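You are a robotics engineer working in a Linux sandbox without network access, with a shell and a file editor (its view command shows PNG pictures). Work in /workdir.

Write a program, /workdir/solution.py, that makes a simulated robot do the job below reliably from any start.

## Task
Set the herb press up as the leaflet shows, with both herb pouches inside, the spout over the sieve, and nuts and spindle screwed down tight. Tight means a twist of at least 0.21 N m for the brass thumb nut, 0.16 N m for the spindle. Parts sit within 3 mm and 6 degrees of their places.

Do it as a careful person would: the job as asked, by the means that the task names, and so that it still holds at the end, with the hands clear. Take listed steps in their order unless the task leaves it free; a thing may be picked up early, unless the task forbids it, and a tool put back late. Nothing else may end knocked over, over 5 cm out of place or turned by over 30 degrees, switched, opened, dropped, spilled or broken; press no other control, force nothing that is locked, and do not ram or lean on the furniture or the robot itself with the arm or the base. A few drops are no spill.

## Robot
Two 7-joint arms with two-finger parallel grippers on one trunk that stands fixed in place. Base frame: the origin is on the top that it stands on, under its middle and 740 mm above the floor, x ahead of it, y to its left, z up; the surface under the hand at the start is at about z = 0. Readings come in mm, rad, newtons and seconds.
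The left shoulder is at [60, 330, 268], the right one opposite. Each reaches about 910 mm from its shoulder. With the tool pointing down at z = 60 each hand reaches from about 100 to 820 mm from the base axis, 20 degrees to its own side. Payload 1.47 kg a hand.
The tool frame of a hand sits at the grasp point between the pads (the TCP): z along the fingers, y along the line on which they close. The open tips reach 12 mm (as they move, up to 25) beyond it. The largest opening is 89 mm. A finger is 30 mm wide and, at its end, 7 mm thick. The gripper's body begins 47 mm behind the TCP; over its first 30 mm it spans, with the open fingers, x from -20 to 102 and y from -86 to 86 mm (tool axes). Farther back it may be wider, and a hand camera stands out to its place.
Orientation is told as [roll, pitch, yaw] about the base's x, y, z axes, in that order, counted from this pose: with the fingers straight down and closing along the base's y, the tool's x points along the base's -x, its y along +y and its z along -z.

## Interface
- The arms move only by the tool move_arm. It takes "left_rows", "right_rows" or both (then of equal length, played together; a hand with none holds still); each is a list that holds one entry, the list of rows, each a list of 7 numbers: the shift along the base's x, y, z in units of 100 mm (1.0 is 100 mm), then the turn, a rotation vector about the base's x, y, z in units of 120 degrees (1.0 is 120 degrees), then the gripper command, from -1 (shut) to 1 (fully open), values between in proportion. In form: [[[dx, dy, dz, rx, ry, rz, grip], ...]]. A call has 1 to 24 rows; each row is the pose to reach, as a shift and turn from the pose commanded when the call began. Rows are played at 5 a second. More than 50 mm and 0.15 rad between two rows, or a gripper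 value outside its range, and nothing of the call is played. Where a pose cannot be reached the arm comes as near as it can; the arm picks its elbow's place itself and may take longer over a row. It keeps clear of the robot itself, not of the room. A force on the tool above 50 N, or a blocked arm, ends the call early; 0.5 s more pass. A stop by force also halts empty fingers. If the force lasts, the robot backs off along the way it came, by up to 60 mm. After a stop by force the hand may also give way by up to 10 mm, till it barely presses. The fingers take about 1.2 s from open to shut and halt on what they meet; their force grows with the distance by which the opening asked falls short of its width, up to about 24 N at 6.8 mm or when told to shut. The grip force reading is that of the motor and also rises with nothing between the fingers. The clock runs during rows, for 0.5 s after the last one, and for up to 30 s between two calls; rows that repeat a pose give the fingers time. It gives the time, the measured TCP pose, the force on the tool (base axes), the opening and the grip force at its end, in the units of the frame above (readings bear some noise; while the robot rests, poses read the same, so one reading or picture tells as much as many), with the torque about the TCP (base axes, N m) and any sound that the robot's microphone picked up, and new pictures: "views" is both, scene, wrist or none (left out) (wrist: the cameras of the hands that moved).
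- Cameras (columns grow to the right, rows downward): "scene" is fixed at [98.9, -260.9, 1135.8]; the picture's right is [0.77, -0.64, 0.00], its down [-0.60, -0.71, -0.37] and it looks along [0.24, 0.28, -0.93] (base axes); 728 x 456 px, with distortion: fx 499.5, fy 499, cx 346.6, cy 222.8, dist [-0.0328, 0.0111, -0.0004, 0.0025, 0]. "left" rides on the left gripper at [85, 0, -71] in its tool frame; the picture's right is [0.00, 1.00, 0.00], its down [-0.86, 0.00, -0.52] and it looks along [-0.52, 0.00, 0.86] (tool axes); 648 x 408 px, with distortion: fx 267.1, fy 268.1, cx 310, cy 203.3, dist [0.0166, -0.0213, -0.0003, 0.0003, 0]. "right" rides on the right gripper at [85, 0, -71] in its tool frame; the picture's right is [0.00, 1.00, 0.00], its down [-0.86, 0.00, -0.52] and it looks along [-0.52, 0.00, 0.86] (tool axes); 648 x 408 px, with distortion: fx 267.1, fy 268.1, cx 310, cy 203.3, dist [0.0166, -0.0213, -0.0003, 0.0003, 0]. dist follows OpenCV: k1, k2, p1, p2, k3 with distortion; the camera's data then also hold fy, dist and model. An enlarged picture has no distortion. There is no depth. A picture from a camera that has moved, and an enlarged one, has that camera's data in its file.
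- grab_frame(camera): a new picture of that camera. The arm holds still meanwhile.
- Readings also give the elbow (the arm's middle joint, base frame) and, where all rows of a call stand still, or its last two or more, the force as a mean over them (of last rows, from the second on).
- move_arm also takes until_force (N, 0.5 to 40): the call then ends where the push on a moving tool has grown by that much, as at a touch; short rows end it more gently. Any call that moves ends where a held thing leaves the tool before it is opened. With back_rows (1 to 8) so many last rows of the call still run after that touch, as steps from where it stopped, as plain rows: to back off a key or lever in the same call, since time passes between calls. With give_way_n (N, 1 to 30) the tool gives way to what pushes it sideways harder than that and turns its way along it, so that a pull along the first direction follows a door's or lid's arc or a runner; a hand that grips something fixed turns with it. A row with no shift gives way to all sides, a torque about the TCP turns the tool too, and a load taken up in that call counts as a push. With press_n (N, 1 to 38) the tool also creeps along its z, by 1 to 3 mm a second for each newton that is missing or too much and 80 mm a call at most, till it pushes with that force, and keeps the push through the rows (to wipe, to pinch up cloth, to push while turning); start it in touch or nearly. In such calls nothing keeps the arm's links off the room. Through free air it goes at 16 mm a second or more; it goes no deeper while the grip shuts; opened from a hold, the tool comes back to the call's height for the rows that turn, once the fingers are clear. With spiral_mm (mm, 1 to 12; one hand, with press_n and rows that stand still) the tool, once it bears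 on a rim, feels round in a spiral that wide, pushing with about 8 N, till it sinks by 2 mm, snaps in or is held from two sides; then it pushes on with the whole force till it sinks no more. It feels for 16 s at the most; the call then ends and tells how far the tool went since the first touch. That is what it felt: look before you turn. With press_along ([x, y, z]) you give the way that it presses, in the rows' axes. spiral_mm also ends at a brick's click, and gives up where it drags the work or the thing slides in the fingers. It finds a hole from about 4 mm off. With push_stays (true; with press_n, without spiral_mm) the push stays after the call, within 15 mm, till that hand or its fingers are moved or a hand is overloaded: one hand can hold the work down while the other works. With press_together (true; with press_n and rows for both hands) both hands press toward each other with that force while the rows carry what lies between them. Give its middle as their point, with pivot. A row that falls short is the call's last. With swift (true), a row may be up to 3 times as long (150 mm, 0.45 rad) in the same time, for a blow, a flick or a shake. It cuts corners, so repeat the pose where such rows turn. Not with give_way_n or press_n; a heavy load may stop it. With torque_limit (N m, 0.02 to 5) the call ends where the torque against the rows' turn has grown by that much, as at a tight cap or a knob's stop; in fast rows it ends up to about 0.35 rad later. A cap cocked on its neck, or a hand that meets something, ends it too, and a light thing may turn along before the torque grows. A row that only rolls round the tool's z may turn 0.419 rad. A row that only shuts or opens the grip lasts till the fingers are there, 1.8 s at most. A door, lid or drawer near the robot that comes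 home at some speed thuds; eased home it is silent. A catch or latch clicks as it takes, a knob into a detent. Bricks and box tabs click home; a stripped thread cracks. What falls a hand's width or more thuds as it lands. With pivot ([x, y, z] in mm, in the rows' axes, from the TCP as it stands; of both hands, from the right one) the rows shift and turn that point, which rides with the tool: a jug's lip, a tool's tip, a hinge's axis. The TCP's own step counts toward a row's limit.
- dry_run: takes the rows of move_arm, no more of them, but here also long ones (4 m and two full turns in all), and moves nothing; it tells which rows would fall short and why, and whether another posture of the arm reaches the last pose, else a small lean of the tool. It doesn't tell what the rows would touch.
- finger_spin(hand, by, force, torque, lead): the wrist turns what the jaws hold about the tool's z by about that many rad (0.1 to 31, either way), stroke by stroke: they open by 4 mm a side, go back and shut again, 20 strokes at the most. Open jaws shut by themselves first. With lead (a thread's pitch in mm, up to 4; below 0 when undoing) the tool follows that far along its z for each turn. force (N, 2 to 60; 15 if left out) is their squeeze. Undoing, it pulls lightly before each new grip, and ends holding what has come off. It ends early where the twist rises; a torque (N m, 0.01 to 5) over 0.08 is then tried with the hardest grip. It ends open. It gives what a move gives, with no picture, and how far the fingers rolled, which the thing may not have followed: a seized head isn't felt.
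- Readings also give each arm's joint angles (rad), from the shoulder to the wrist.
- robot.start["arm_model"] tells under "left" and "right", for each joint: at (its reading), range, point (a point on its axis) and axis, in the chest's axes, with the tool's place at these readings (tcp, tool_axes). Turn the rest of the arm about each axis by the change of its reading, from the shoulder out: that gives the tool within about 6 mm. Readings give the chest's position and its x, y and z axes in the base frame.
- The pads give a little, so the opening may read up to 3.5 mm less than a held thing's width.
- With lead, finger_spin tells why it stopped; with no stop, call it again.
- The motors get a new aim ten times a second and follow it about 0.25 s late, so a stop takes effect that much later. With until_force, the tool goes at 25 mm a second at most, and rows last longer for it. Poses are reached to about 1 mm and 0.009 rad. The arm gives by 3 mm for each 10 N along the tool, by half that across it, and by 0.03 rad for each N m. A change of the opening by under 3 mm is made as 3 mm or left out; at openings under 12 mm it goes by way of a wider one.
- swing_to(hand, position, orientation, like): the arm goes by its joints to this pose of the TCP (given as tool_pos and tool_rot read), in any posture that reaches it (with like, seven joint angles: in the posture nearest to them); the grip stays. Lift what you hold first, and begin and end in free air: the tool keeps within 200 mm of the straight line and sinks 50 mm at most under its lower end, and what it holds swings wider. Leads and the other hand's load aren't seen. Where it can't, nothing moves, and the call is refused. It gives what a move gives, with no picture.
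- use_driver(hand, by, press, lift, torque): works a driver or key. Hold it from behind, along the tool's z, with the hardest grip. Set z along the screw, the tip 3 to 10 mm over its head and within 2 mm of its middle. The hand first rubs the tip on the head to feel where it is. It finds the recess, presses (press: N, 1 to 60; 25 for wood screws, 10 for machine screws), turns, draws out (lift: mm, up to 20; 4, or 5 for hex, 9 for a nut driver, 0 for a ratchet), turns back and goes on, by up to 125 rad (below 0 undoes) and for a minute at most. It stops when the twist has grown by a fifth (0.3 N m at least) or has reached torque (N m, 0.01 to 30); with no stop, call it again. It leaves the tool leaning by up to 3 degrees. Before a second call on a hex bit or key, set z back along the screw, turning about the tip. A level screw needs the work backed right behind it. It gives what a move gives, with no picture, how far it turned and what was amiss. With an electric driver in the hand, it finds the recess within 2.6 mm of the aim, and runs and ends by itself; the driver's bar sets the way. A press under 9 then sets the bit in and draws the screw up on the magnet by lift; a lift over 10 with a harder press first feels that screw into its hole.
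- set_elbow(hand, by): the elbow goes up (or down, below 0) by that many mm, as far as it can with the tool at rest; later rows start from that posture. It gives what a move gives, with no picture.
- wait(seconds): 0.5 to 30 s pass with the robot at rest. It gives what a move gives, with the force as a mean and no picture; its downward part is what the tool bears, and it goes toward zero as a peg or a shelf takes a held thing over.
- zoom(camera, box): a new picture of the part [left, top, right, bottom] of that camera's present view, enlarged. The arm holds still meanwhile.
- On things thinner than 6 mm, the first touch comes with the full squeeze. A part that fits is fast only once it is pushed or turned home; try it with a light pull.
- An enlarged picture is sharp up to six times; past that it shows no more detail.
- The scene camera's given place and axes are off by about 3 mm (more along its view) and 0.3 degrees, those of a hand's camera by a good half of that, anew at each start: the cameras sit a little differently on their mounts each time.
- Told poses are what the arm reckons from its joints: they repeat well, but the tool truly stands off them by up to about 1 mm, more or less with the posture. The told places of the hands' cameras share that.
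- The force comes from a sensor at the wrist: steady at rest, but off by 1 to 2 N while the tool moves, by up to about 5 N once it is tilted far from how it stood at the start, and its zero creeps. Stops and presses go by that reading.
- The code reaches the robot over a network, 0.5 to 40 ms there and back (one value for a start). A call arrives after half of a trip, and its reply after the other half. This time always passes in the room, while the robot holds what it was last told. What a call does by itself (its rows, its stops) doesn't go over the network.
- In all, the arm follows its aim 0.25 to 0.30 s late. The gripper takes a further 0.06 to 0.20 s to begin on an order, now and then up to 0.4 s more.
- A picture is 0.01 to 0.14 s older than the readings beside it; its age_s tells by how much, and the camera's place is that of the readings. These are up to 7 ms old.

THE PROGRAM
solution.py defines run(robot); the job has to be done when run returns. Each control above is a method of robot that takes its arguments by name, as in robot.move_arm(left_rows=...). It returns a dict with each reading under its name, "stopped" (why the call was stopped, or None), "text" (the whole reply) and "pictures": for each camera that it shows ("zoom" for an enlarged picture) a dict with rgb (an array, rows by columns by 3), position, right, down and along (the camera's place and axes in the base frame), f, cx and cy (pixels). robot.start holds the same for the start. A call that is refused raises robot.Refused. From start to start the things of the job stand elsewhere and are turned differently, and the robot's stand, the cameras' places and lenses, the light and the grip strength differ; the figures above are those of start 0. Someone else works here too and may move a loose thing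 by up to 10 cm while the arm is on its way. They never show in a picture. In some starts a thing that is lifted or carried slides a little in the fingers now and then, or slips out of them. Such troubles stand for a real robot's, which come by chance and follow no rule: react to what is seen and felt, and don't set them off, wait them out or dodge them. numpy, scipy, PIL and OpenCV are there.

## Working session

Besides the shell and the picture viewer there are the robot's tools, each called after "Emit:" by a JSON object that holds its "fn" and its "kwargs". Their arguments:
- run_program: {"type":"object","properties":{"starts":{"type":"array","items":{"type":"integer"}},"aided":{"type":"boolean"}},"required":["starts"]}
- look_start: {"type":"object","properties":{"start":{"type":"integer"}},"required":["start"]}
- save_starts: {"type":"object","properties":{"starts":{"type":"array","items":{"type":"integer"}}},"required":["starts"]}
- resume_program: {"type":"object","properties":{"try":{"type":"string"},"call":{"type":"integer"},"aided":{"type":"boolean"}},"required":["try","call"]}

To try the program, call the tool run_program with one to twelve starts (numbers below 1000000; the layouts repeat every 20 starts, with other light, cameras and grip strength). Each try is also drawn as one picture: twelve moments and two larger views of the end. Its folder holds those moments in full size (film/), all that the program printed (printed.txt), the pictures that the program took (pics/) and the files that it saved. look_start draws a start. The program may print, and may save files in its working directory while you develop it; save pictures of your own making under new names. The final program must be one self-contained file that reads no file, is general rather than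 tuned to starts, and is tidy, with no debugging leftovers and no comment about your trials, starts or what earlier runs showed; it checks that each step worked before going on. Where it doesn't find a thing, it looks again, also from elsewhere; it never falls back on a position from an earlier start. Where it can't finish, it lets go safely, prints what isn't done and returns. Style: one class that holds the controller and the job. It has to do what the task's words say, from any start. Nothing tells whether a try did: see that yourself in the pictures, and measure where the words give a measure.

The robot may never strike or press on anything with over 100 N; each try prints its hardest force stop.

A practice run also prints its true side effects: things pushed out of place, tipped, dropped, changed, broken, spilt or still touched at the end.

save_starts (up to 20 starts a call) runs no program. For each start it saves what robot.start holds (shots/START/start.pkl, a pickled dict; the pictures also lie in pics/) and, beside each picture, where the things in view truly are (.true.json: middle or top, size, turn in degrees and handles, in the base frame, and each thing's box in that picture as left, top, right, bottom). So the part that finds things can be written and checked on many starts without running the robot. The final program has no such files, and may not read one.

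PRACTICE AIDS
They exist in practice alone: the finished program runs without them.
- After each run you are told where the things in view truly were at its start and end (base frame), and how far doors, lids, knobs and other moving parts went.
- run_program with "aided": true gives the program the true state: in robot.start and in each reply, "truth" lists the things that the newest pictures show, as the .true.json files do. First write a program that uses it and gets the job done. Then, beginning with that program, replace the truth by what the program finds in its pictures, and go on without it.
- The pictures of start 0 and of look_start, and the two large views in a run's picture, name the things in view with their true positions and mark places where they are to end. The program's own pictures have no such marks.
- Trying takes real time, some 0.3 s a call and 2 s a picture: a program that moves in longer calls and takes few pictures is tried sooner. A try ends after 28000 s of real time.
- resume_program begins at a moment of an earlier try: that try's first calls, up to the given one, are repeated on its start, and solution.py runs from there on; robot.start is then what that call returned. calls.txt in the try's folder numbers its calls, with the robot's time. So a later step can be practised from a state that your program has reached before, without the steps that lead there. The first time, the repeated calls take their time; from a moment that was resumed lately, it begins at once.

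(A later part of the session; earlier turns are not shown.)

```bash
cd /workdir && cat src/00_head.py src/10_vision.py
```

```text
import contextlib
import functools
import itertools
from types import SimpleNamespace as Rec

import cv2
import numpy as np
from scipy import ndimage
from scipy.spatial.transform import Rotation

HANDS = ("left", "right")
OTHER = {"left": "right", "right": "left"}
UP = np.array([0.0, 0.0, 1.0])
DOWNWARD = np.diag([-1.0, 1.0, -1.0])       # tool axes at roll = pitch = yaw = 0
FULL_OPENING = 89.0
TROUBLES = (RuntimeError, ValueError, LookupError, cv2.error)

# Balls that cover the right arm with all joints at zero: link, x, y, z from the shoulder, radius.
# The left arm is its mirror image.
ARM_BALLS = np.array([
    (0, 0, 0, -230, 62), (0, 0, 0, -160, 52), (1, 0, 0, -80, 52), (1, 0, 15, 0, 60),
    (2, 0, 85, 0, 60), (2, 0, 85, 60, 54), (2, 0, 55, 125, 58), (2, 0, 0, 150, 54), (2, 0, 0, 195, 50),
    (3, 25, 0, 245, 52), (3, 52, 5, 293, 60), (4, 52, -85, 293, 56), (4, 25, -85, 345, 50),
    (4, -10, -50, 400, 56), (4, -25, 0, 420, 52), (4, -25, 0, 470, 47), (5, -25, -15, 520, 48),
    (5, -25, -55, 575, 44), (5, -25, -60, 635, 46), (6, -25, 0, 635, 50), (6, -101, 0, 625, 50),
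    (6, -101, 0, 690, 42)], float)
HAND_BALLS = np.array([(0, 0, -90, 90), (0, 0, -20, 70), (85, 0, -85, 40)], float)
PARKED_BALLS = np.array([(0, 0, -230, 62), (0, 0, -160, 52), (0, 0, -80, 52), (0, 0, 0, 135), (0, 0, 110, 125)], float)
ARM_MARGIN = 14.0
WRIST_ROLL = 2.8
SWIVELS = (0.0, 0.45, -0.45, 0.9, -0.9)
TRAVEL_FLOOR = 50.0                         # swings pass over loose parts, wherever these may have been put


def require(condition, complaint):
    if not condition:
        raise RuntimeError(complaint)


def turn(vector):
    """Rotation matrix of a rotation vector."""
    return Rotation.from_rotvec(vector).as_matrix()


def yawed(angle):
    return turn(UP * angle)


def turn_between(first, second):
    """Rotation vector that takes the first axes to the second."""
    return Rotation.from_matrix(second @ np.swapaxes(first, -1, -2)).as_rotvec()


def pose(axes, origin):
    matrix = np.eye(4)
    matrix[:3, :3], matrix[:3, 3] = axes, origin
    return matrix


def heading(matrix):
    return np.arctan2(matrix[1, 0], matrix[0, 0])


def lean(matrix):
    """Angle between the z axis and the vertical."""
    return np.arccos(np.clip(matrix[2, 2], -1, 1))


def shifted(matrix, shift):
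    return pose(matrix[:3, :3], matrix[:3, 3] + shift)


def alike(first, second):
    """Whether two poses are nearly the same."""
    return np.linalg.norm((first - second)[:3, 3]) < 15 and np.linalg.norm(turn_between(first[:3, :3], second[:3, :3])) < 0.45


def apply(matrix, points):
    return np.asarray(points, float) @ matrix[:3, :3].T + matrix[:3, 3]


def box(xs, ys, zs, frame=np.eye(4)):
    spans = np.array([xs, ys, zs], float)
    return Rec(round=False, bore=0, frame=frame @ pose(np.eye(3), spans.mean(1)), half=np.ptp(spans, axis=1) / 2)


def cylinder(radius, zs, x=0, y=0, bore=0, frame=np.eye(4)):
    solid = box((x - radius, x + radius), (y - radius, y + radius), zs, frame)
    solid.round, solid.bore = True, bore
    return solid


def placed(matrix, solids):
    return [Rec(**{**vars(solid), "frame": matrix @ solid.frame}) for solid in solids]


def distance_to(solid, points):
    """Signed distance of points from a box or cylinder."""
    local = np.abs((points - solid.frame[:3, 3]) @ solid.frame[:3, :3])
    x, y, z = local[..., 0], local[..., 1], local[..., 2] - solid.half[2]
    if solid.round:
        radius = np.hypot(x, y)
        x = np.maximum(radius - solid.half[0], solid.bore - radius if solid.bore else -np.inf)
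        return np.hypot(np.maximum(x, 0), np.maximum(z, 0)) + np.minimum(np.maximum(x, z), 0)
    x, y = x - solid.half[0], y - solid.half[1]
    outside = np.sqrt(np.maximum(x, 0) ** 2 + np.maximum(y, 0) ** 2 + np.maximum(z, 0) ** 2)
    return outside + np.minimum(np.maximum(np.maximum(x, y), z), 0)


def ball_gap(first, first_radii, second, second_radii):
    """The least gap between two sets of balls, for each row of such sets."""
    squares = (first ** 2).sum(-1)[..., None] + (second ** 2).sum(-1)[..., None, :] - 2 * first @ np.swapaxes(second, -1, -2)
    return (np.sqrt(np.abs(squares)) - np.reshape(first_radii, (-1, 1)) - second_radii).min((-1, -2))


def surface_points(solid, step):
    """Points on the edges and faces of a solid, about step apart."""
    ticks = [np.linspace(-h, h, int(np.ceil(2 * h / step)) + 1) for h in solid.half]
    if solid.round:
        angles = np.linspace(0, 2 * np.pi, max(8, 3 * len(ticks[0])), endpoint=False)
        points = np.array([(solid.half[0] * np.cos(a), solid.half[0] * np.sin(a), z)
                           for a in angles for z in ticks[2]])
    else:
        points = np.array(list(itertools.product(*ticks)))
        points = points[np.isclose(np.abs(points), solid.half).any(1)]
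    return apply(solid.frame, points)


def tip_reach(opening):
    """How far the finger tips stand beyond the TCP: they swing on 55 mm links."""
    return np.sqrt(55.0 ** 2 - (opening / 2 - 9) ** 2) - 30.0


def hand_solids(opening):
    """The hand in tool axes; the two finger ends come first."""
    inner, tip = opening / 2, tip_reach(opening)
    layers = [(15, inner, inner + 7, tip - 12, tip), (15, inner, inner + 14, tip - 45, tip - 12),
              (19, inner / 2, inner + 26, -60, tip - 45), (10, 40, inner / 2 + 64, -88, -42)]
    fingers = [box((-x, x), (side * y0, side * y1), (z0, z1)) for x, y0, y1, z0, z1 in layers for side in (1, -1)]
    return fingers + [box((-21, 21), (-54, 54), (-78, -47)), box((-32, 32), (-52, 52), (-150, -78)),
                      cylinder(42, (-180, -120)), box((-62, -30), (-19, 19), (-126, -90)),
                      box((74, 114), (-17, 17), (-104, -62)), box((30, 80), (-8, 8), (-140, -90))]


@functools.cache
def hand_points(opening):
    return [surface_points(solid, 11 if i < 4 else 24) for i, solid in enumerate(hand_solids(opening))]


# ---------------------------------------------------------------------- models and pictures

def strokes(points, directions):
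    """Edge points, each with a second point a little farther along the edge."""
    return np.stack([points, points + 0.1 * directions / np.linalg.norm(directions, axis=-1, keepdims=True)])


def ring(radius, z, x=0, y=0, lobes=0.0):
    angles = np.linspace(0, 2 * np.pi, int(np.clip(2.6 * radius, 14, 90)), endpoint=False) + [[0], [1e-3]]
    radii = radius + lobes * np.cos(6 * angles)
    points = np.stack([x + radii * np.cos(angles), y + radii * np.sin(angles), np.full_like(angles, z)], -1)
    return strokes(points[0], points[1] - points[0])


def line(start, end):
    span = np.subtract(end, start)
    count = int(np.clip(np.linalg.norm(span) / 3, 2, 30))
    return strokes(start + span * ((np.arange(count) + 0.5) / count)[:, None], span)


def rectangle(xs, ys, z):
    corners = [(xs[0], ys[0], z), (xs[1], ys[0], z), (xs[1], ys[1], z), (xs[0], ys[1], z)]
    return np.hstack([line(corners[i - 1], corners[i]) for i in range(4)])


def chord(start, ray, radius):
    """Where rays enter and leave an endless cylinder about the z axis."""
    a, b = (ray[:, :2] ** 2).sum(1) + 1e-12, (start[:, :2] * ray[:, :2]).sum(1)
    square = b * b - a * ((start[:, :2] ** 2).sum(1) - radius ** 2)
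    half = np.where(square > 0, np.sqrt(np.abs(square)) / a, -np.inf)
    return -b / a - half, -b / a + half


def hidden(solids, points, eye, grow):
    """Which points the solids, grown by so much, hide from the eye."""
    result = np.zeros(len(points), bool)
    for solid in solids:
        start, ray = (points - solid.frame[:3, 3]) @ solid.frame[:3, :3], (eye - points) @ solid.frame[:3, :3]
        half = solid.half + grow
        cuts = (np.array([-half, half])[:, None] - start) / (ray + 1e-12)
        near, far = np.maximum(cuts.min(0).max(1), 0), np.minimum(cuts.max(0).min(1), 1)
        if solid.round:
            first, last = chord(start, ray, half[0])
            near, far = np.maximum(near, first), np.minimum(far, last)
        if solid.bore:
            first, last = chord(start, ray, solid.bore - grow)
            far[(first <= near) & (last >= far)] = -1
        result |= near < far
    return result


def camera_pose(picture):
    axes = np.array([picture[key] for key in ("right", "down", "along")]).T
    return pose(Rotation.from_matrix(axes).as_matrix(), picture["position"])


def make_shot(picture, mount):
    """A picture with its camera, its colours (brightness, red, yellow) and the directions of its edges."""
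    rgb = picture["rgb"].astype(np.float32)
    image = cv2.GaussianBlur(np.log(rgb + 25), (0, 0), 0.9)
    colour = np.log(cv2.GaussianBlur(rgb, (0, 0), 0.8) + 10) @ np.float32([[1 / 3, 1, 0], [1 / 3, -1, 1], [1 / 3, 0, -1]])
    grey = (np.abs(colour[..., 1]) < 0.17) & (np.abs(colour[..., 2] - 0.05) < 0.22) & (colour[..., 0] > 4.2)
    colour -= np.median(colour[grey][::7], axis=0) if grey.sum() > 1000 else np.float32([5, 0, 0.05])
    gx, gy = (cv2.Sobel(image, cv2.CV_32F, *order, scale=1 / 8) for order in ((1, 0), (0, 1)))
    power = (gx * gx + gy * gy).sum(2)
    field = np.dstack([(gx * gx - gy * gy).sum(2), 2 * (gx * gy).sum(2)])
    soft = sum((cv2.GaussianBlur(slope, (0, 0), 3) ** 2).sum(2) for slope in (gx, gy))
    sharp = (power - soft).clip(0) / (power + 5 * np.median(power) + 6e-5)
    field *= (sharp / (power + 1e-9))[..., None]
    areas = [(-2 * colour[..., 0] - 0.9).clip(0, 1), cv2.GaussianBlur((np.sqrt(power) / 0.12).clip(0, 1) * sharp, (0, 0), 1.2)]
    told = camera_pose(picture)
    return Rec(told=told, camera=told @ mount, focal=picture["f"], centre=np.array([picture["cx"], picture["cy"]]),
               size=np.array(image.shape[1::-1]), image=image, colour=colour, areas=areas,
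               field=functools.cache(lambda spread: cv2.GaussianBlur(field, (0, 0), spread) if spread > 1 else field))


def project(shot, points):
    local = (points - shot.camera[:3, 3]) @ shot.camera[:3, :3]
    return local[..., :2] / np.maximum(local[..., 2:], 1e-3) * shot.focal + shot.centre


def in_view(shot, points, screens=()):
    pixels = project(shot, points)
    seen = ((pixels > 2) & (pixels < shot.size - 3)).all(1)
    seen[seen] = ~hidden([*shot.screens, *screens], points[seen], shot.camera[:3, 3], 0.8)
    return seen


def sample(image, pixels):
    """Values of the image at a table of pixels."""
    if not pixels.size:
        return np.zeros(pixels.shape[:2] + image.shape[2:])
    return np.concatenate([cv2.remap(image, part, None, cv2.INTER_LINEAR)
                           for part in np.array_split(pixels.astype(np.float32), len(pixels) // 30000 + 1)])


def visible_edges(shot, shape, place, screens=(), whole=False):
    """The shape's edges that show in the picture, and what share they are of those that face the camera."""
    eye = apply(np.linalg.inv(place), shot.camera[:3, 3])
    edges = list(shape.edges)
    for solid in shape.sides:
        x, y, _ = apply(np.linalg.inv(solid.frame), eye)
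        radius, _, half = solid.half
        for sign in (1, -1) if np.hypot(x, y) > radius else ():
            angle = np.arctan2(y, x) + sign * np.arccos(radius / np.hypot(x, y))
            x0, y0 = radius * np.cos(angle), radius * np.sin(angle)
            edges.append(apply(solid.frame, line((x0, y0, -half), (x0, y0, half))))
    edges = np.hstack(edges)
    edges = edges[:, ~hidden(shape.solids, edges[0], eye, -0.35)]
    if abs(place[2, 2]) < 0.9 and not shape.areas:      # rims that are seen edge on count only once
        cells = project(shot, apply(place, edges[0])) / shot.focal * np.linalg.norm(eye) // 2
        edges = edges[:, np.unique(cells @ [1, 1e4], return_index=True)[1]]
    seen = in_view(shot, apply(place, edges[0]), screens) | whole
    return edges[:, seen], seen.mean()


def edge_score(shot, edges, shifts, blur=0.0):
    """How well the picture's edges follow these (-1 to 1), for each shift of them; blur is in mm."""
    first, second = project(shot, edges)
    angle = 2 * np.arctan2(*(second - first).T[::-1])
    spread = blur * shot.focal / np.linalg.norm(edges[0].mean(0) - shot.camera[:3, 3])
    values = sample(shot.field(round(2 * spread) / 2), project(shot, edges[0] + shifts[:, None]))
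    return -(values[..., 0] * np.cos(angle) + values[..., 1] * np.sin(angle)).mean(1)


def colour_score(shot, shape, points):
    """How well the picture has the shape's colour (0 to 1) at each row of points."""
    values = sample(shot.colour, project(shot, points))
    outside = np.maximum(shape.colour[0] - values, values - shape.colour[1]).clip(0) / [0.2, 0.05, 0.08]
    return np.exp(-(outside ** 2).sum(2)).mean(1)


def area_score(shot, shape, place, shifts, screens):
    """How dark and how ribbed the picture is where the shape is so (0 to 1), for each shift."""
    total = np.zeros(len(shifts))
    for image, (points, covers) in zip(shot.areas, shape.areas):
        points = apply(place, points)
        seen = in_view(shot, points, [*screens, *placed(place, covers)])
        values = sample(image, project(shot, points + shifts[:, None]))
        total += np.where(seen, values, 0.5).mean(1) / 2
    return total


def grid(reach, step):
    """Shifts along x, y and z within the given reach for each."""
    ticks = [np.arange(-(r // step), r // step + 1) * step for r in reach]
    return np.stack(np.meshgrid(*ticks, indexing="ij"), -1).reshape(-1, 3)


def search(shot, shape, places, reach, step, screens=(), axes=np.eye(3)):
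    """The best of the places, each tried all over a grid along the axes."""
    shifts, best, best_score = grid(reach, step) @ axes.T, places[0], -np.inf
    for place in places:
        edges, _ = visible_edges(shot, shape, place, screens)
        if edges.shape[1] > 10:
            scores = edge_score(shot, apply(place, edges), shifts, step / 3)
            scores += area_score(shot, shape, place, shifts, screens)
            if scores.max() > best_score:
                best, best_score = shifted(place, shifts[scores.argmax()]), scores.max()
    return best


def nearest_edges(shot, edges, reach):
    """For each edge point: its normal in the picture, how far off the picture's edge lies and if there is one."""
    first, second = project(shot, edges)
    along = (second - first) / np.linalg.norm(second - first, axis=1, keepdims=True).clip(1e-9)
    normal = along[:, ::-1] * [1, -1]
    ticks = np.arange(-reach - 1, reach + 1.1, 0.5)
    across = first[:, None] + ticks[:, None] * normal[:, None]
    profile = sum(sample(shot.image, across + side * along[:, None]) for side in (-1.5, 0, 1.5)) / 3
    slope = np.linalg.norm(profile[:, 2:] - profile[:, :-2], axis=2)
    before, middle, after, ticks = slope[:, :-2], slope[:, 1:-1], slope[:, 2:], ticks[2:-2]
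    worth = ((middle >= before) & (middle > after)) * np.minimum(middle, 0.08) * np.exp(-1.4 * (ticks / reach) ** 2)
    pick = np.arange(len(first)), worth.argmax(1)
    bend = np.minimum(before[pick] - 2 * middle[pick] + after[pick], -1e-9)
    found = (worth[pick] > 0) & (middle[pick] > 0.016)
    return normal, np.where(found, ticks[pick[1]] + 0.25 * (before[pick] - after[pick]) / bend, 0), found


def fit(shots, shape, place, spread, screens=(), mount_spread=(1e-4,) * 6, pivot=None):
    """Fit the shape's place to the pictures' edges; spread is how far it may be off: x, y, z, turns about the pivot.

    With mount_spread the camera's seat on the hand is fitted as well, and the shots' cameras follow it.
    """
    middle = apply(place, shape.middle) if pivot is None else pivot
    prior = 1 / np.array([*spread, *mount_spread]) ** 2
    start, cameras, change = place, [shot.camera for shot in shots], np.zeros(12)
    for reach in (5, 3.5, 2.5, 2, 1.5):
        rates, misses = [np.zeros((0, 12))], [np.zeros(0)]
        for shot in shots:
            edges = apply(place, visible_edges(shot, shape, place, screens)[0])
            if edges.shape[1]:
                normal, offset, found = nearest_edges(shot, edges, reach)
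                local = apply(np.linalg.inv(shot.camera), edges[0])
                push = np.column_stack([normal, -(normal * local[:, :2]).sum(1) / local[:, 2]])
                push *= shot.focal / local[:, 2:]
                world = push @ shot.camera[:3, :3].T
                rates.append(np.hstack([world, np.cross(edges[0] - middle, world), -push, -np.cross(local, push)])[found])
                misses.append(offset[found])
        rates, misses, step = np.vstack(rates), np.concatenate(misses), np.zeros(12)
        for _ in range(6):
            weights = 0.3 / (1 + ((misses - rates @ step) / (reach / 2.5)) ** 2) ** 2
            step = np.linalg.solve(rates.T @ (rates * weights[:, None]) + np.diag(prior),
                                   rates.T @ (weights * misses) - prior * change)
        change += step
        axes = turn(change[3:6])
        place = pose(axes, middle + change[:3] - axes @ middle) @ start
        for shot, camera in zip(shots, cameras):
            shot.camera = camera @ pose(turn(change[9:]), change[6:9])
    return place


def judge(shot, shape, place, screens=()):
    """How well the picture bears out the shape at that place (0 to 1), and how much of it is in view."""
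    edges, share = visible_edges(shot, shape, place, screens)
    if edges.shape[1] < 12:
        return 0.0, 0.0
    edges = apply(place, edges)
    still = np.zeros((1, 3))
    score = np.sqrt(nearest_edges(shot, edges, 1.5)[2].mean() * edge_score(shot, edges, still)[0].clip(0))
    if shape.areas:
        score = (score + area_score(shot, shape, place, still, screens)[0]) / 1.8
    return float(score), share
```

```bash
cd /workdir && cat src/12_shapes.py src/14_steps.py
```

```text
def tipped(bounds, middle, tilt, roll=0.0):
    """The place of a thing that rests on the bench, rolled and then tipped by the tilt, with its middle over the origin."""
    axes = turn([0, -tilt, 0]) @ yawed(roll)
    return pose(axes, -(axes @ middle) * [1, 1, 0] - (bounds @ axes[2]).min() * UP) if tilt else np.eye(4)


def make_shape(solids, edges, sides=None, colour=None, patch=None, turns=0, tilts=(0,), perches=(), areas=(),
               middle=None, marks=None):
    """A thing's model, standing upright on the origin.

    solids hide and obstruct; edges, and the outlines of the round sides, are what pictures show of it;
    areas, if given, are points that look dark and points that look ribbed, each with what may cover them.
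    Its colour shows along the patch. It looks the same after each whole turn / turns (0: after any turn).
    It can rest on the bench at the tilts (degrees, the usual one first), and on the wooden block at the perches.
    marks, if given, are edges that only one of its two faces has.
    """
    bounds = np.vstack([surface_points(solid, 10) for solid in solids])
    middle = (bounds.min(0) + bounds.max(0)) / 2 if middle is None else middle
    rests = [tipped(bounds, middle, tilt, np.pi / 2 * (turns < 2)) for tilt in np.radians(tilts)]
    return Rec(solids=solids, edges=edges, sides=[s for s in solids if s.round] if sides is None else sides,
               colour=np.array(colour, float), patch=patch, turns=turns, perches=perches, areas=areas, middle=middle,
               marks=marks, bounds=bounds, rests=rests)


# Lowest and highest brightness, redness and yellowness, against the bench.
GREY = (-0.5, -0.08, -0.13), (0.8, 0.04, 0.04)
WHITE = (-0.05, -0.06, -0.10), (1.2, 0.05, 0.04)
BLACK = (-2.5, -0.10, -0.16), (-0.68, 0.05, 0.04)
RED = (-1.1, 0.45, -0.15), (0.2, 1.6, 0.25)
OLIVE = (-0.65, 0.06, 0.20), (0.05, 0.13, 0.36)
BRASS = (-0.8, 0.10, 0.55), (0.7, 0.32, 1.3)
GREEN = (-1.0, -0.55, 0.02), (-0.1, -0.22, 0.20)

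POST_Y, BEAKER_X = 68.0, -79.4
SPOUT = pose(turn([0, np.pi / 2 + 0.19, 0]), [46, 0, 10])
LUGS = [pose(yawed(np.pi / 6 + k * np.pi / 3), [0, 0, 0]) for k in range(6)]
LOBES = [cylinder(5, (71.5, 86.5), 20.8 * np.cos(k * np.pi / 3), 20.8 * np.sin(k * np.pi / 3)) for k in range(6)]
SHANK = cylinder(5.5, (2, 71.5))
BOARD = pose(turn([0, 0.484, 0]), [0, 0, 0])

# What to keep clear of, from the press: the back wall, the left wall, the display stand and its steps.
ROOM = [box((353, 900), (-2000, 2000), (0, 2000)), box((-2000, 900), (600, 1200), (0, 2000)),
        box((-130, 110), (-1500, -488), (0, 22)), box((80, 110), (-1500, -488), (0, 90)),
        box((-130, 110), (-1500, -545), (0, 160))]

FIXTURES = {"leaflet": Rec(near=(150, -270, 0), reach=(60, 90, 0)), "block": Rec(near=(90, -290, 0), reach=(45, 45, 0))}


def raised(height):
    return pose(np.eye(3), height * UP)


SHAPES = {
    "frame": make_shape(
        [box((-110, 55), (-88, 88), (0, 12)), cylinder(47.3, (12, 64.5)), cylinder(52, (57, 69), bore=48),
         cylinder(27, (12, 18), x=BEAKER_X, bore=24),
         *(cylinder(radius, zs, y=y) for y in (POST_Y, -POST_Y) for radius, zs in ((8, (12, 165)), (3.8, (165, 190))))],
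        [ring(52.1, 68.9), ring(48.4, 68.9), ring(47.2, 64.9), *(rectangle((-110, 55), (-88, 88), z) for z in (2.3, 12)),
         ring(27, 17.8, x=BEAKER_X), ring(24.1, 17.6, x=BEAKER_X), ring(23.1, 14.1, x=BEAKER_X),
         *(ring(radius, z, y=y) for y in (POST_Y, -POST_Y) for radius, z in ((8, 165), (3, 190)))],
        sides=[cylinder(radius, zs, y=y) for y in (POST_Y, -POST_Y) for radius, zs in ((8, (30, 165)), (3.8, (167, 188)))],
        colour=GREEN, patch=ring(40, 64), turns=1),
    "block": make_shape(
        [box((-20, 20), (-25, 125), (0, 30))],
        [ring(7, 30), *(rectangle((-20, 20), (-25, 125), z) for z in (0, 29.5)),
         *(line((x, y, 0), (x, y, 30)) for x in (-20, 20) for y in (-25, 125))]),
    "leaflet": make_shape(
        [box((0, 3), (-210, 210), (0, 300), BOARD), box((60, 200), (-210, 210), (0, 110))],
        [apply(BOARD, line((0, y0, z0), (0, y1, z1))) for y0, z0, y1, z1 in
         ((-210, 3.5, 0, 3.5), (0, 3.5, 210, 3.5), (-210, 3, -210, 150), (210, 3, 210, 150),
          (-84, 14, -84, 85), (-157, 14, -157, 85), (-84, 85, -157, 85))]),
    "beaker": make_shape(
        [cylinder(22, (0, 36), bore=19.3), cylinder(20, (0, 2.5))], [ring(22, 36), ring(19.3, 36), ring(22, 2), ring(20.6, 0)],
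        sides=[cylinder(22, (0, 36))], colour=WHITE, patch=ring(20.6, 36), tilts=(0, 90, 180)),
    "sieve": make_shape(
        [cylinder(23.4, (9, 21), bore=20.8), cylinder(20.8, (9, 12), bore=15.4), cylinder(17.5, (0, 9))],
        [ring(23.4, 21), ring(20.8, 21), ring(23.4, 9.9), ring(15.4, 12), ring(17.2, 0), ring(15.8, 0)],
        sides=[cylinder(23.4, (9, 21))],
        colour=RED, patch=ring(22, 21), tilts=(0, 90, 180)),
    "pan": make_shape(
        [cylinder(46, (0, 24), bore=43.25), cylinder(43.25, (0, 3)), cylinder(4, (0, 31), frame=SPOUT)],
        [ring(45.95, 24), ring(43.3, 24), ring(46, 0.5), ring(2.9, 9.3), apply(SPOUT, ring(4, 31)),
         *(apply(lug, rectangle((31, 34), (-3.5, 3.5), 8.2)) for lug in LUGS)],
        sides=[cylinder(46, (0, 24))] + 3 * [cylinder(4, (2, 31), frame=SPOUT)],
        colour=GREY, patch=ring(44.6, 24), turns=1, tilts=(0, 180), marks=ring(43.3, 24)),
    "disc": make_shape(
        [cylinder(24.5, (0, 9), bore=3.6)], [ring(24.4, 8.8), ring(24.45, 1), ring(3.6, 8.9)],
        colour=BLACK, patch=ring(21, 9), tilts=(0, 90, 180), marks=np.hstack([ring(r, 9) for r in (10.8, 15.8, 20.8)])),
    "sleeve": make_shape(
        [cylinder(29, (0, 62), bore=25.9)], [ring(29, 62), ring(25.9, 62), ring(29, 0.2)],
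        colour=GREY, patch=ring(27.3, 62), tilts=(0, 90)),
    "pouch": make_shape(
        [cylinder(22.9, (3, 18))], [ring(22.3, 18), ring(22.6, 3)], colour=OLIVE, patch=ring(18, 20), tilts=(0, 90)),
    "plunger": make_shape(
        [cylinder(25, (0, 7.5)), cylinder(11, (7.5, 36))], [ring(25, 7.5), ring(25, 0.8), ring(10.3, 36)],
        colour=WHITE, patch=ring(20, 7.5), tilts=(0, 116.5, 180)),
    "crossbar": make_shape(
        [box((-14, 14), (-85, 85), (0, 16))],
        [ring(12.1, 16), *(ring(radius, z, y=y) for radius, y in ((6.35, 0), (4.5, POST_Y), (4.5, -POST_Y)) for z in (0, 16)),
         *(rectangle((-14, 14), (-85, 85), z) for z in (0, 16)),
         *(line((x, y, 0), (x, y, 16)) for x in (-14, 14) for y in (-85, 85))],
        colour=GREEN, patch=ring(15, 16), turns=2, tilts=(0, 90, 180)),
    "nut": make_shape(
        [cylinder(14.7, (5, 16), bore=4.35), cylinder(9, (0, 5), bore=4.35)],
        [ring(14.35, 15.8), ring(14.7, 5.2), ring(4.35, 16), ring(9, 0)], marks=ring(9, 0),
        sides=[cylinder(14.7, (5, 15))], colour=BRASS, patch=ring(11, 16), tilts=(0, 90, 180), perches=(raised(30),)),
    "spindle": make_shape(
        [SHANK, cylinder(21.3, (71.5, 86.5)), *LOBES], [ring(23.4, 86.5, lobes=2.2), ring(23.6, 71.2, lobes=2.2)] + 2 * [ring(5.3, 1)],
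        sides=[SHANK, *LOBES], colour=BLACK, patch=ring(11, 79), turns=1,
        areas=((np.vstack([ring(21.5, z, lobes=2)[0, ::2] for z in (71, 87)]), []),
               (line((0, 0, 0), (0, 0, 56))[0], [cylinder(23, (70, 88))])),
        tilts=(90, 76, 180), perches=(raised(4),), middle=79 * UP),
}

# From close by the disc's grooves show, and from the side the crests of the spindle's thread.
SHAPES["grooved"] = Rec(**{**vars(SHAPES["disc"]), "edges": [*SHAPES["disc"].edges, SHAPES["disc"].marks]})
SHAPES["threaded"] = make_shape(
    SHAPES["spindle"].solids,
    [ring(23, 86.55, lobes=2.4), ring(23, 71.15, lobes=2.4), ring(4.1, 0.15), *(ring(5.9, 4 + 3.97 * k) for k in range(16))],
    sides=SHAPES["spindle"].sides, areas=SHAPES["spindle"].areas, turns=1, tilts=range(76, 93, 2), middle=79 * UP)



def close_up(kind):
    return "grooved" if kind == "disc" else kind


def patch_of(kind, place):
    """Points at which a thing at that place shows its colour, whichever way it heads."""
    shape = SHAPES[kind]
    return apply(place, shape.patch[0] if abs(place[2, 2]) > 0.9 or kind == "spindle" else ring(4, 0)[0] + shape.middle)


def swivelled(shape, place, angles):
    """The place turned by each of the angles about the vertical through the shape's middle."""
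    middle = apply(place, shape.middle)
    return [pose(yawed(angle), middle - yawed(angle) @ middle) @ place for angle in angles]


def turned_over(shape, place):
    return place @ pose(np.diag([1.0, -1.0, -1.0]), 2 * shape.middle * UP)


def likely_spots(shot, kind, rest, spots):
    """The spots where the picture has the colour and some edges of this kind of thing resting so, the likeliest first."""
    shape, patch, standing = SHAPES[kind], patch_of(kind, rest), abs(rest[2, 2]) > 0.9
    patch, spots = patch[::len(patch) // 12], spots[in_view(shot, spots + patch.mean(0))]
    for points, least in ((patch[::3], 0.2), (patch, 0.5)):
        scores = colour_score(shot, shape, points + spots[:, None]) if len(spots) else np.zeros(0)
        spots, scores = spots[scores > least], scores[scores > least]
    if len(spots) and kind != "spindle":
        if standing:
            rim = shape.edges[0] if rest[2, 2] > 0 else min(shape.edges, key=lambda edge: edge[0, 0, 2])
            lines = edge_score(shot, apply(rest, rim[:, ::2]), spots, 1.2)
        else:
            around = apply(rest, shape.middle) + grid((27, 27, 0), 6)
            lines = 4 * sample(cv2.GaussianBlur(shot.areas[1], (0, 0), 3), project(shot, around + spots[:, None])).mean(1)
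        spots, scores = spots[lines > 0.15], (scores + lines)[lines > 0.15]
    while len(spots):
        gaps = np.linalg.norm(spots - spots[scores.argmax()], axis=1)
        spot = spots[(gaps < 22) & (scores > scores.max() - 0.12)].mean(0)
        yield spot
        left = gaps > 30 if standing or kind == "spindle" else np.linalg.norm(spots - spot, axis=1) > 23
        spots, scores = spots[left], scores[left]


def rated(shot, kind, place, screens):
    """A sighting, scored by its edges, its colour and how much of it is in view."""
    score, share = judge(shot, SHAPES[kind], place, screens)
    tint = colour_score(shot, SHAPES[kind], patch_of(kind, place)[None])[0]
    return Rec(kind=kind, place=place, eye=shot.camera[:3, 3], propped=False,
               score=(share > 0.5) * score * min(1, 0.5 + 0.7 * tint) * (0.6 + 0.4 * share))


def sightings(shot, kind, rest, spots, screens):
    """Where the picture shows something like this kind of thing, resting so on one of the spots."""
    shape, found, standing = SHAPES[kind], [], abs(rest[2, 2]) > 0.9
    heads, tumbled = shape.turns or not standing, not standing and kind != "spindle"
    for spot in itertools.islice(likely_spots(shot, kind, rest, spots), 9 if tumbled else 4):
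        if not in_view(shot, patch_of(kind, rest) + spot, screens).any():
            continue
        near = [solid for solid in screens if hidden([solid], spot[None], shot.camera[:3, 3], 130)[0]]
        starts = [[shifted(rest, spot)]]
        if heads:
            angles = np.arange(0, 2 * np.pi / (6 if standing and kind == "spindle" else heads), 0.09)
            reach = 12 if kind == "spindle" else 3 if standing else 24
            starts = [search(shot, shape, [pose(yawed(a), spot) @ rest for a in fan], (reach, reach, 0), 3,
                             near if shape.areas else ()) for fan in np.array_split(angles, 5 if tumbled else 1)]
            starts = [swivelled(shape, start, np.arange(-0.075, 0.08, 0.025)) for start in starts]
        for guesses in starts:
            place, tilt = search(shot, shape, guesses, (6, 6, 0), 1.5, near), 0.1 if kind == "spindle" else 0.002
            place = fit([shot], shape, place, (5, 5, 0.7, tilt, tilt, 0.1 if heads else 1e-4), near)
            found.append(rated(shot, kind, place, near))
    return found


def without_edges(shot, things):
    """The shot with the edges of known things (pairs of shape and place) wiped out."""
    wiped, solids = np.ones(shot.size[::-1], np.float32), [solid for shape, place in things for solid in placed(place, shape.solids)]
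    for shape, place in things:
        points = apply(place, visible_edges(shot, shape, place)[0][0])
        for point in points[~hidden(solids, points, shot.camera[:3, 3], -1.5)]:
            radius = 1.7 * shot.focal / np.linalg.norm(point - shot.camera[:3, 3])
            cv2.circle(wiped, np.round(project(shot, point)).astype(int), round(radius), 0, -1)
    field = shot.field(0) * wiped[..., None]
    return Rec(**{**vars(shot), "field": functools.cache(lambda spread: cv2.GaussianBlur(field, (0, 0), max(spread, 0.1)))})


def reliefs(solids, centre):
    """Maps of the height round the centre, 2 mm to a pixel: of the flat solids, with the tall ones, with those on top."""
    ground, maps = grid((220, 220, 0), 2) + centre, np.zeros((3, 221 * 221), np.float32)
    for solid in solids:
        low, high = np.sort(surface_points(solid, 1000)[:, 2])[[0, -1]]
        first = 0 if high < 20 else 1 if low < 160 else 2
        under = (distance_to(solid, ground + solid.frame[2, 3] * UP) < 2.5) & (high < 260)
        maps[first:] = np.maximum(maps[first:], high * under)
    return [heights.reshape(221, 221).T.copy() for heights in maps]


def propped_sightings(views, kind, centre, screens):
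    """Rough places near the centre where the views show this kind of thing lying at any angle on or against the screens."""
    shape, maps, spots, cells = SHAPES[close_up(kind)], reliefs(screens, centre), grid((120, 120, 0), 3), {}
    spots = spots[sample(cv2.dilate(maps[2], np.ones((27, 27))), spots[None, :, :2] / 2 + 110)[0] > 0]
    for axes in (yawed(a) @ turn([0, tilt, 0]) for tilt in np.linspace(0, np.pi, 13)
                 for a in np.linspace(0, 2 * np.pi, max(1, round(24 * np.sin(tilt))), endpoint=False)):
        place = pose(axes, centre - axes @ shape.middle)
        outline, patch = apply(place, shape.bounds) - centre, patch_of(kind, place)
        heights = [(sample(relief, (spots[:, None] + outline)[..., :2] / 2 + 110) - outline[:, 2]).max(1) for relief in maps]
        shifts = np.unique(np.vstack([spots + height[:, None] * UP for height in heights]), axis=0)
        shifts = shifts[sample(maps[1], shifts[None, :, :2] / 2 + 110)[0] < shifts[:, 2]]
        shifts = shifts[(shifts[:, 2] + outline[:, 2].min() > 1) | (abs(axes[2, 2]) < 0.99)]
        tints = [colour_score(view, shape, patch[::len(patch) // 6] + shifts[:, None]) for view in views]
        shifts = shifts[best_two(tints) > 0.3]
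        if len(shifts):
            edges = [visible_edges(view, shape, shifted(place, shifts.mean(0)), whole=True)[0] for view in views]
            scores = best_two([edge_score(view.wiped, apply(place, some[:, ::1 + some.shape[1] // 70]), shifts, 1.2)
                               for view, some in zip(views, edges)])
            order = np.argsort(-scores)
            for cell, first in zip(*np.unique((shifts[order] + 30) // 60 @ [1, 10, 100], return_index=True)):
                best = order[first]
                cells.setdefault(cell, []).append(Rec(kind=kind, place=shifted(place, shifts[best]), score=scores[best], propped=True))
    return surest([start for starts in cells.values() for start in surest(starts, 6)], 30)


def surest(sightings, count):
    return sorted(sightings, key=lambda sighting: -sighting.score)[:count]


def best_two(scores):
    return np.sort(scores, axis=0)[-2:].mean(0)


def confirmed(views, sighting, screens):
    """The sighting as views from several sides bear it out."""
    kind, place = close_up(sighting.kind), sighting.place
    shape = SHAPES[kind]
    for again in (True, False) if sighting.propped else ():
        place = fit(views, shape, place, (3, 3, 3, 0.1, 0.1, 0.1), screens)
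        if again and shape.turns == 1:
            rolls = np.arange(0, 2 * np.pi / (6 if kind == "spindle" else 1), 0.09)
            place = max((place @ pose(yawed(a), (0, 0, 0)) for a in rolls),
                        key=lambda place: sum(judge(view, shape, place, screens)[0] for view in views))
    scores = []
    for view in views:
        seen = fit([view], shape, place, (0.7, 0.7, 0.2, 0.002, 0.002, 0.01), screens)
        scores.append(min(rated(view, kind, seen, screens).score, 1.4 * rated(view.wiped, kind, seen, screens).score))
    return Rec(kind=sighting.kind, place=place, eye=views[-1].camera[:3, 3], propped=sighting.propped,
               score=best_two(scores) - 0.04 * sighting.propped)


def collar_shows(views, place):
    """How well the views bear out the brass collar on the top of a crossbar that lies so; below 0 if it is missing."""
    points, score = apply(place, ring(9.3, 17)[0]), 0.0
    for view in views:
        if in_view(view, points, placed(place, SHAPES["crossbar"].solids)).all():
            facing = (view.camera - place)[:3, 3] @ place[:3, 2]
            score += facing * (colour_score(view, SHAPES["nut"], points[None] - place[:3, 2])[0] - 0.3)
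    return score


def overlaps(sighting, kind, place):
    """Whether the sighting lay inside a thing of that kind at that place, or mostly on it as its camera saw it."""
    rays = apply(sighting.place, SHAPES[sighting.kind].patch[0]) - sighting.eye
    ground = sighting.eye - rays * sighting.eye[2] / rays[:, 2:]
    solids = [Rec(**{**vars(solid), "bore": 0}) for solid in placed(place, SHAPES[kind].solids)]
    middle = apply(sighting.place, SHAPES[sighting.kind].middle) * [1, 1, 0] + (place[2, 3] + 3) * UP
    return hidden(solids, ground, sighting.eye, 3).mean() > 0.5 or min(distance_to(s, middle) for s in solids) < 5


def kind_of(name):
    return name.split()[0]




def at(x, y, z, yaw=0.0):
    return pose(yawed(yaw), (x, y, z))


def twists(count):
    return [at(0, 0, 0, 2 * np.pi * k / count) for k in range(count)]


# How parts are held: the width between the fingers, how far over the part's foot their tips stay, by how much
# they open to let go, and in how many ways round its axis the part is the same to them.
HOLDS = {kind: Rec(width=width, tip=tip, release=release, twists=twists(count))
         for kind, (width, tip, release, count) in {
             "beaker": (44, 17, 11, 18), "sieve": (46.8, 10.5, 11, 18), "pan": (5, 11.2, 11, 1),
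             "disc": (49, 4, 4.5, 18), "sleeve": (58, 38, 11, 18), "pouch": (46.2, 9, 11, 18),
             "plunger": (22, 19, 11, 18), "crossbar": (28, 2.5, 11, 2), "nut": (29.4, 4.5, 11, 18),
             "spindle": (46, 71, 14, 6)}.items()}


# Where a part can be gripped when it does not stand: heights on its axis, each with the part's width there.
WAISTS = {"beaker": ((18, 44), (9, 44), (27, 44)), "sieve": ((15, 46.8), (11.5, 46.8)), "disc": ((4.5, 49), (1, 49), (7, 49)),
          "sleeve": ((31, 58), (45, 58), (17, 58)), "pouch": ((10, 46.2),), "plunger": ((25, 22), (31, 22), (4, 50)),
          "nut": ((10.5, 29.4), (7.5, 29.4), (13.5, 29.4)), "spindle": ((79, 50), (49, 11)),
          "pan": ((5.8, 8),), "crossbar": ((8, 28),)}

# The pan is turned over by its spout and the crossbar by one end, not about their own axes.
HANDLES = {"pan": [at(67.6, 0, 0, yaw) for yaw in (0, np.pi)], "crossbar": [at(0, 45, 0, yaw) for yaw in (np.pi / 2, -np.pi / 2)]}


def upright_grasps(kind, tilts=(0.0,)):
    """Grasps on a part that stands upright, with the tool leaning by the tilts about the closing line."""
    hold, grasps = HOLDS[kind], []
    if kind == "pan":
        spots = [at(0, 0, 0, a) @ at(0, side, 0) for a in np.arange(0, 6.2, np.pi / 8) for side in (44, -44)]
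        spots = [spot for spot in spots if spot[0, 3] < 30]
    else:
        spots = [at(0, 0, 0, np.pi / 2 if kind == "crossbar" else 0)]
    for spot, tilt in itertools.product(spots, tilts):
        corner = 0 if kind == "pan" else np.clip(45 * tilt, -9, 9)     # leaning fingers grip near their lower corner
        edge = pose(turn([0, tilt, 0]), (hold.tip + (15 - abs(corner)) * abs(np.sin(tilt))) * UP)
        tool = spot @ edge @ pose(DOWNWARD, (-corner, 0, tip_reach(hold.width)))
        grasps.append(Rec(tool=tool, width=hold.width, cost=6 * abs(tilt)))
    return grasps


def slant_grasp(height, width, slant, cost, depth=10.0, corner=0.0):
    """A grasp across a round part, the fingers pointing by the slant away from its foot.

    That height of the part's axis lies so deep between the pads, and so far from their middle toward a corner.
    """
    tool = pose(turn([0, slant, 0]), height * UP) @ pose(DOWNWARD, (0, 0, 0)) @ at(-corner, 0, depth - tip_reach(width))
    return Rec(tool=tool, width=width, cost=cost)


# The lying spindle is stood up by its knob's rim. Where the rim has no room beside it, it is pinched by its faces.
KNOB_GRASPS = [slant_grasp(*WAISTS["spindle"][0], side * slant, rank + 2 * (side > 0))
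               for rank, slant in enumerate((0.8, 1.0, 0.6, 1.2)) for side in (1, -1)]
KNOB_PINCHES = [Rec(tool=at(0, 0, 79, roll) @ pose(turn([0, -np.pi / 2, 0]), (9 + tip_reach(15), 0, 0)) @ at(0, 0, 0, side),
                    width=15, cost=1.5 + abs(roll)) for roll in (0, 0.3, -0.3) for side in (np.pi / 2, -np.pi / 2)]


@functools.cache
def turning_grasps(kind):
    """All slanting grasps that leave a part free of the hand's body; the less firm, the higher their cost."""
    grasps = []
    for (rank, (height, width)), (depth, corner), handle in itertools.product(
            enumerate(WAISTS[kind]), ((10, 0), (8, 7), (8, -7), (5, 10), (5, -10)), HANDLES.get(kind, [np.eye(4)])):
        for slant in np.radians(np.arange(-170, 180, 10)):
            top_heavy = kind == "spindle" and rank > 0
            grasp = slant_grasp(height, width, slant, 0.5 * rank + 0.02 * corner ** 2 + 7 * top_heavy, depth, corner)
            grasp.tool = handle @ grasp.tool
            points = apply(grasp.tool, np.vstack(hand_points(round(width + 6))))
            if min(distance_to(solid, points).min() for solid in SHAPES[kind].solids) > 2:
                grasps.append(grasp)
    return grasps + (KNOB_PINCHES if kind == "spindle" else [])


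def grasps_between(kind, place, rest):
    """For each width of the part, the best grasps with which it can be taken as it lies and laid down in that rest."""
    ends = [[end @ twist for twist in twists_of(kind, end)[:2]] for end in (place, rest)]

    def cost(grasp):
        tools = [[way @ grasp.tool for way in end] for end in ends]
        return grasp.cost + sum(min([(np.pi - lean(tool)) ** 2 for tool in end if from_above(tool, grasp.width)],
                                    default=np.inf) for end in tools)

    grasps = sorted((grasp for grasp in turning_grasps(kind) if cost(grasp) < np.inf), key=cost)
    return [[grasp for grasp in grasps if grasp.width == width][:10] for width in dict.fromkeys(g.width for g in grasps)]


def landings(kind):
    """The ways to lay a part down, the nearest to its usual one first. From a lean it settles upright."""
    shape = SHAPES[kind]
    if kind == "spindle":
        return shape.rests[:1]
    leans = [(0.3, 4)] + ([(0.8, 1), (1.0, 1), (1.15, 1)] if kind in HANDLES else [(1.2, 20)] if kind == "disc" else [])
    roll = 0 if kind == "pan" else np.pi / 2
    return (shape.rests[:1] + [shifted(tipped(shape.bounds, shape.middle, tilt, roll), gap * UP) for tilt, gap in leans]
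            + [shifted(rest, 4 * UP) for rest in shape.rests[1:] if kind not in HANDLES])


def from_above(tool, width):
    """Whether the hand at this pose points down rather than sideways and stays off the bench."""
    heights = [points @ tool[2, :3] + tool[2, 3] for points in hand_points(round(width))]
    return lean(tool) > 1.9 and min(map(np.min, heights[:4])) > 1 and min(map(np.min, heights[4:])) > 4


def twists_of(kind, place):
    """The turns about its axis in which a part can be gripped: a lying one only with the fingers side by side."""
    if abs(place[2, 2]) > 0.98 or kind in HANDLES:
        return HOLDS[kind].twists
    return [at(0, 0, 0, np.arctan2(place[2, 1], place[2, 0]) + half) for half in (0, np.pi)]


def make_step(seat, mouth, slack, support, ways=18, drop=0.0, aside=0.0, base="frame", thread=None):
    """Where a part goes, from the base, in so many ways round its axis.

    Its foot meets the support at the height of the mouth. It is let go drop over its seat, or up to slack higher.
    While its seat is sighted it waits aside by so much.
    """
    return Rec(seat=seat, seats=[seat @ twist for twist in twists(ways)], depth=mouth - seat[2, 3] - drop,
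               slack=slack, support=support, drop=drop, aside=aside, base=base, thread=thread)


# A thread's pitch, the twist to tighten it with, and from what height over its seat the part may begin to bear.
NUT_THREAD = Rec(pitch=1.25, torque=0.28, bears=0.8)
SPINDLE_THREAD = Rec(pitch=4.0, torque=0.23, bears=3.0)

# Sideways shifts with which a part is tried on its seat.
PECKS = np.array([np.zeros(3)] + [yawed(k * np.pi / 3)[0] for k in (0, 3, 1, 4, 2, 5)])
HOVER = 24.0
STEPS = {
    "beaker": make_step(at(BEAKER_X, 0, 14.5), 18, 1.8, "frame", aside=-15),
    "sieve": make_step(at(BEAKER_X, 0, 41), 50.5, 3, "beaker", aside=-15),
    "pan": make_step(at(0, 0, 65.2, np.pi), 69, 2.2, "frame", ways=1),
    "disc": make_step(at(0, 0, 69.2), 75.5, 1.8, "pan", drop=2.6),
    "sleeve": make_step(at(0, 0, 69.5), 78.5, 3, "disc"),
    "pouch 1": make_step(at(0, 0, 78.6), 131.5, 2, "sleeve", drop=47),
    "pouch 2": make_step(at(0, 0, 98.6), 131.5, 2, "sleeve", drop=27),
    "plunger": make_step(at(0, 0, 118.6), 131.5, 5, "sleeve"),
    "crossbar": make_step(at(0, 0, 165), 190, 2.5, "frame", ways=2, aside=45),
    "nut 1": make_step(at(0, -POST_Y, 181), 190, 3, "frame", drop=7, thread=NUT_THREAD),
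    "nut 2": make_step(at(0, POST_Y, 181), 190, 3, "frame", drop=7, thread=NUT_THREAD),
    "spindle": make_step(at(0, 0, 156), 183, 6, "crossbar", drop=21, thread=SPINDLE_THREAD),
}
INTO_HOLE = make_step(at(0, 0, 4), 30, 8, "block", base="block")
```

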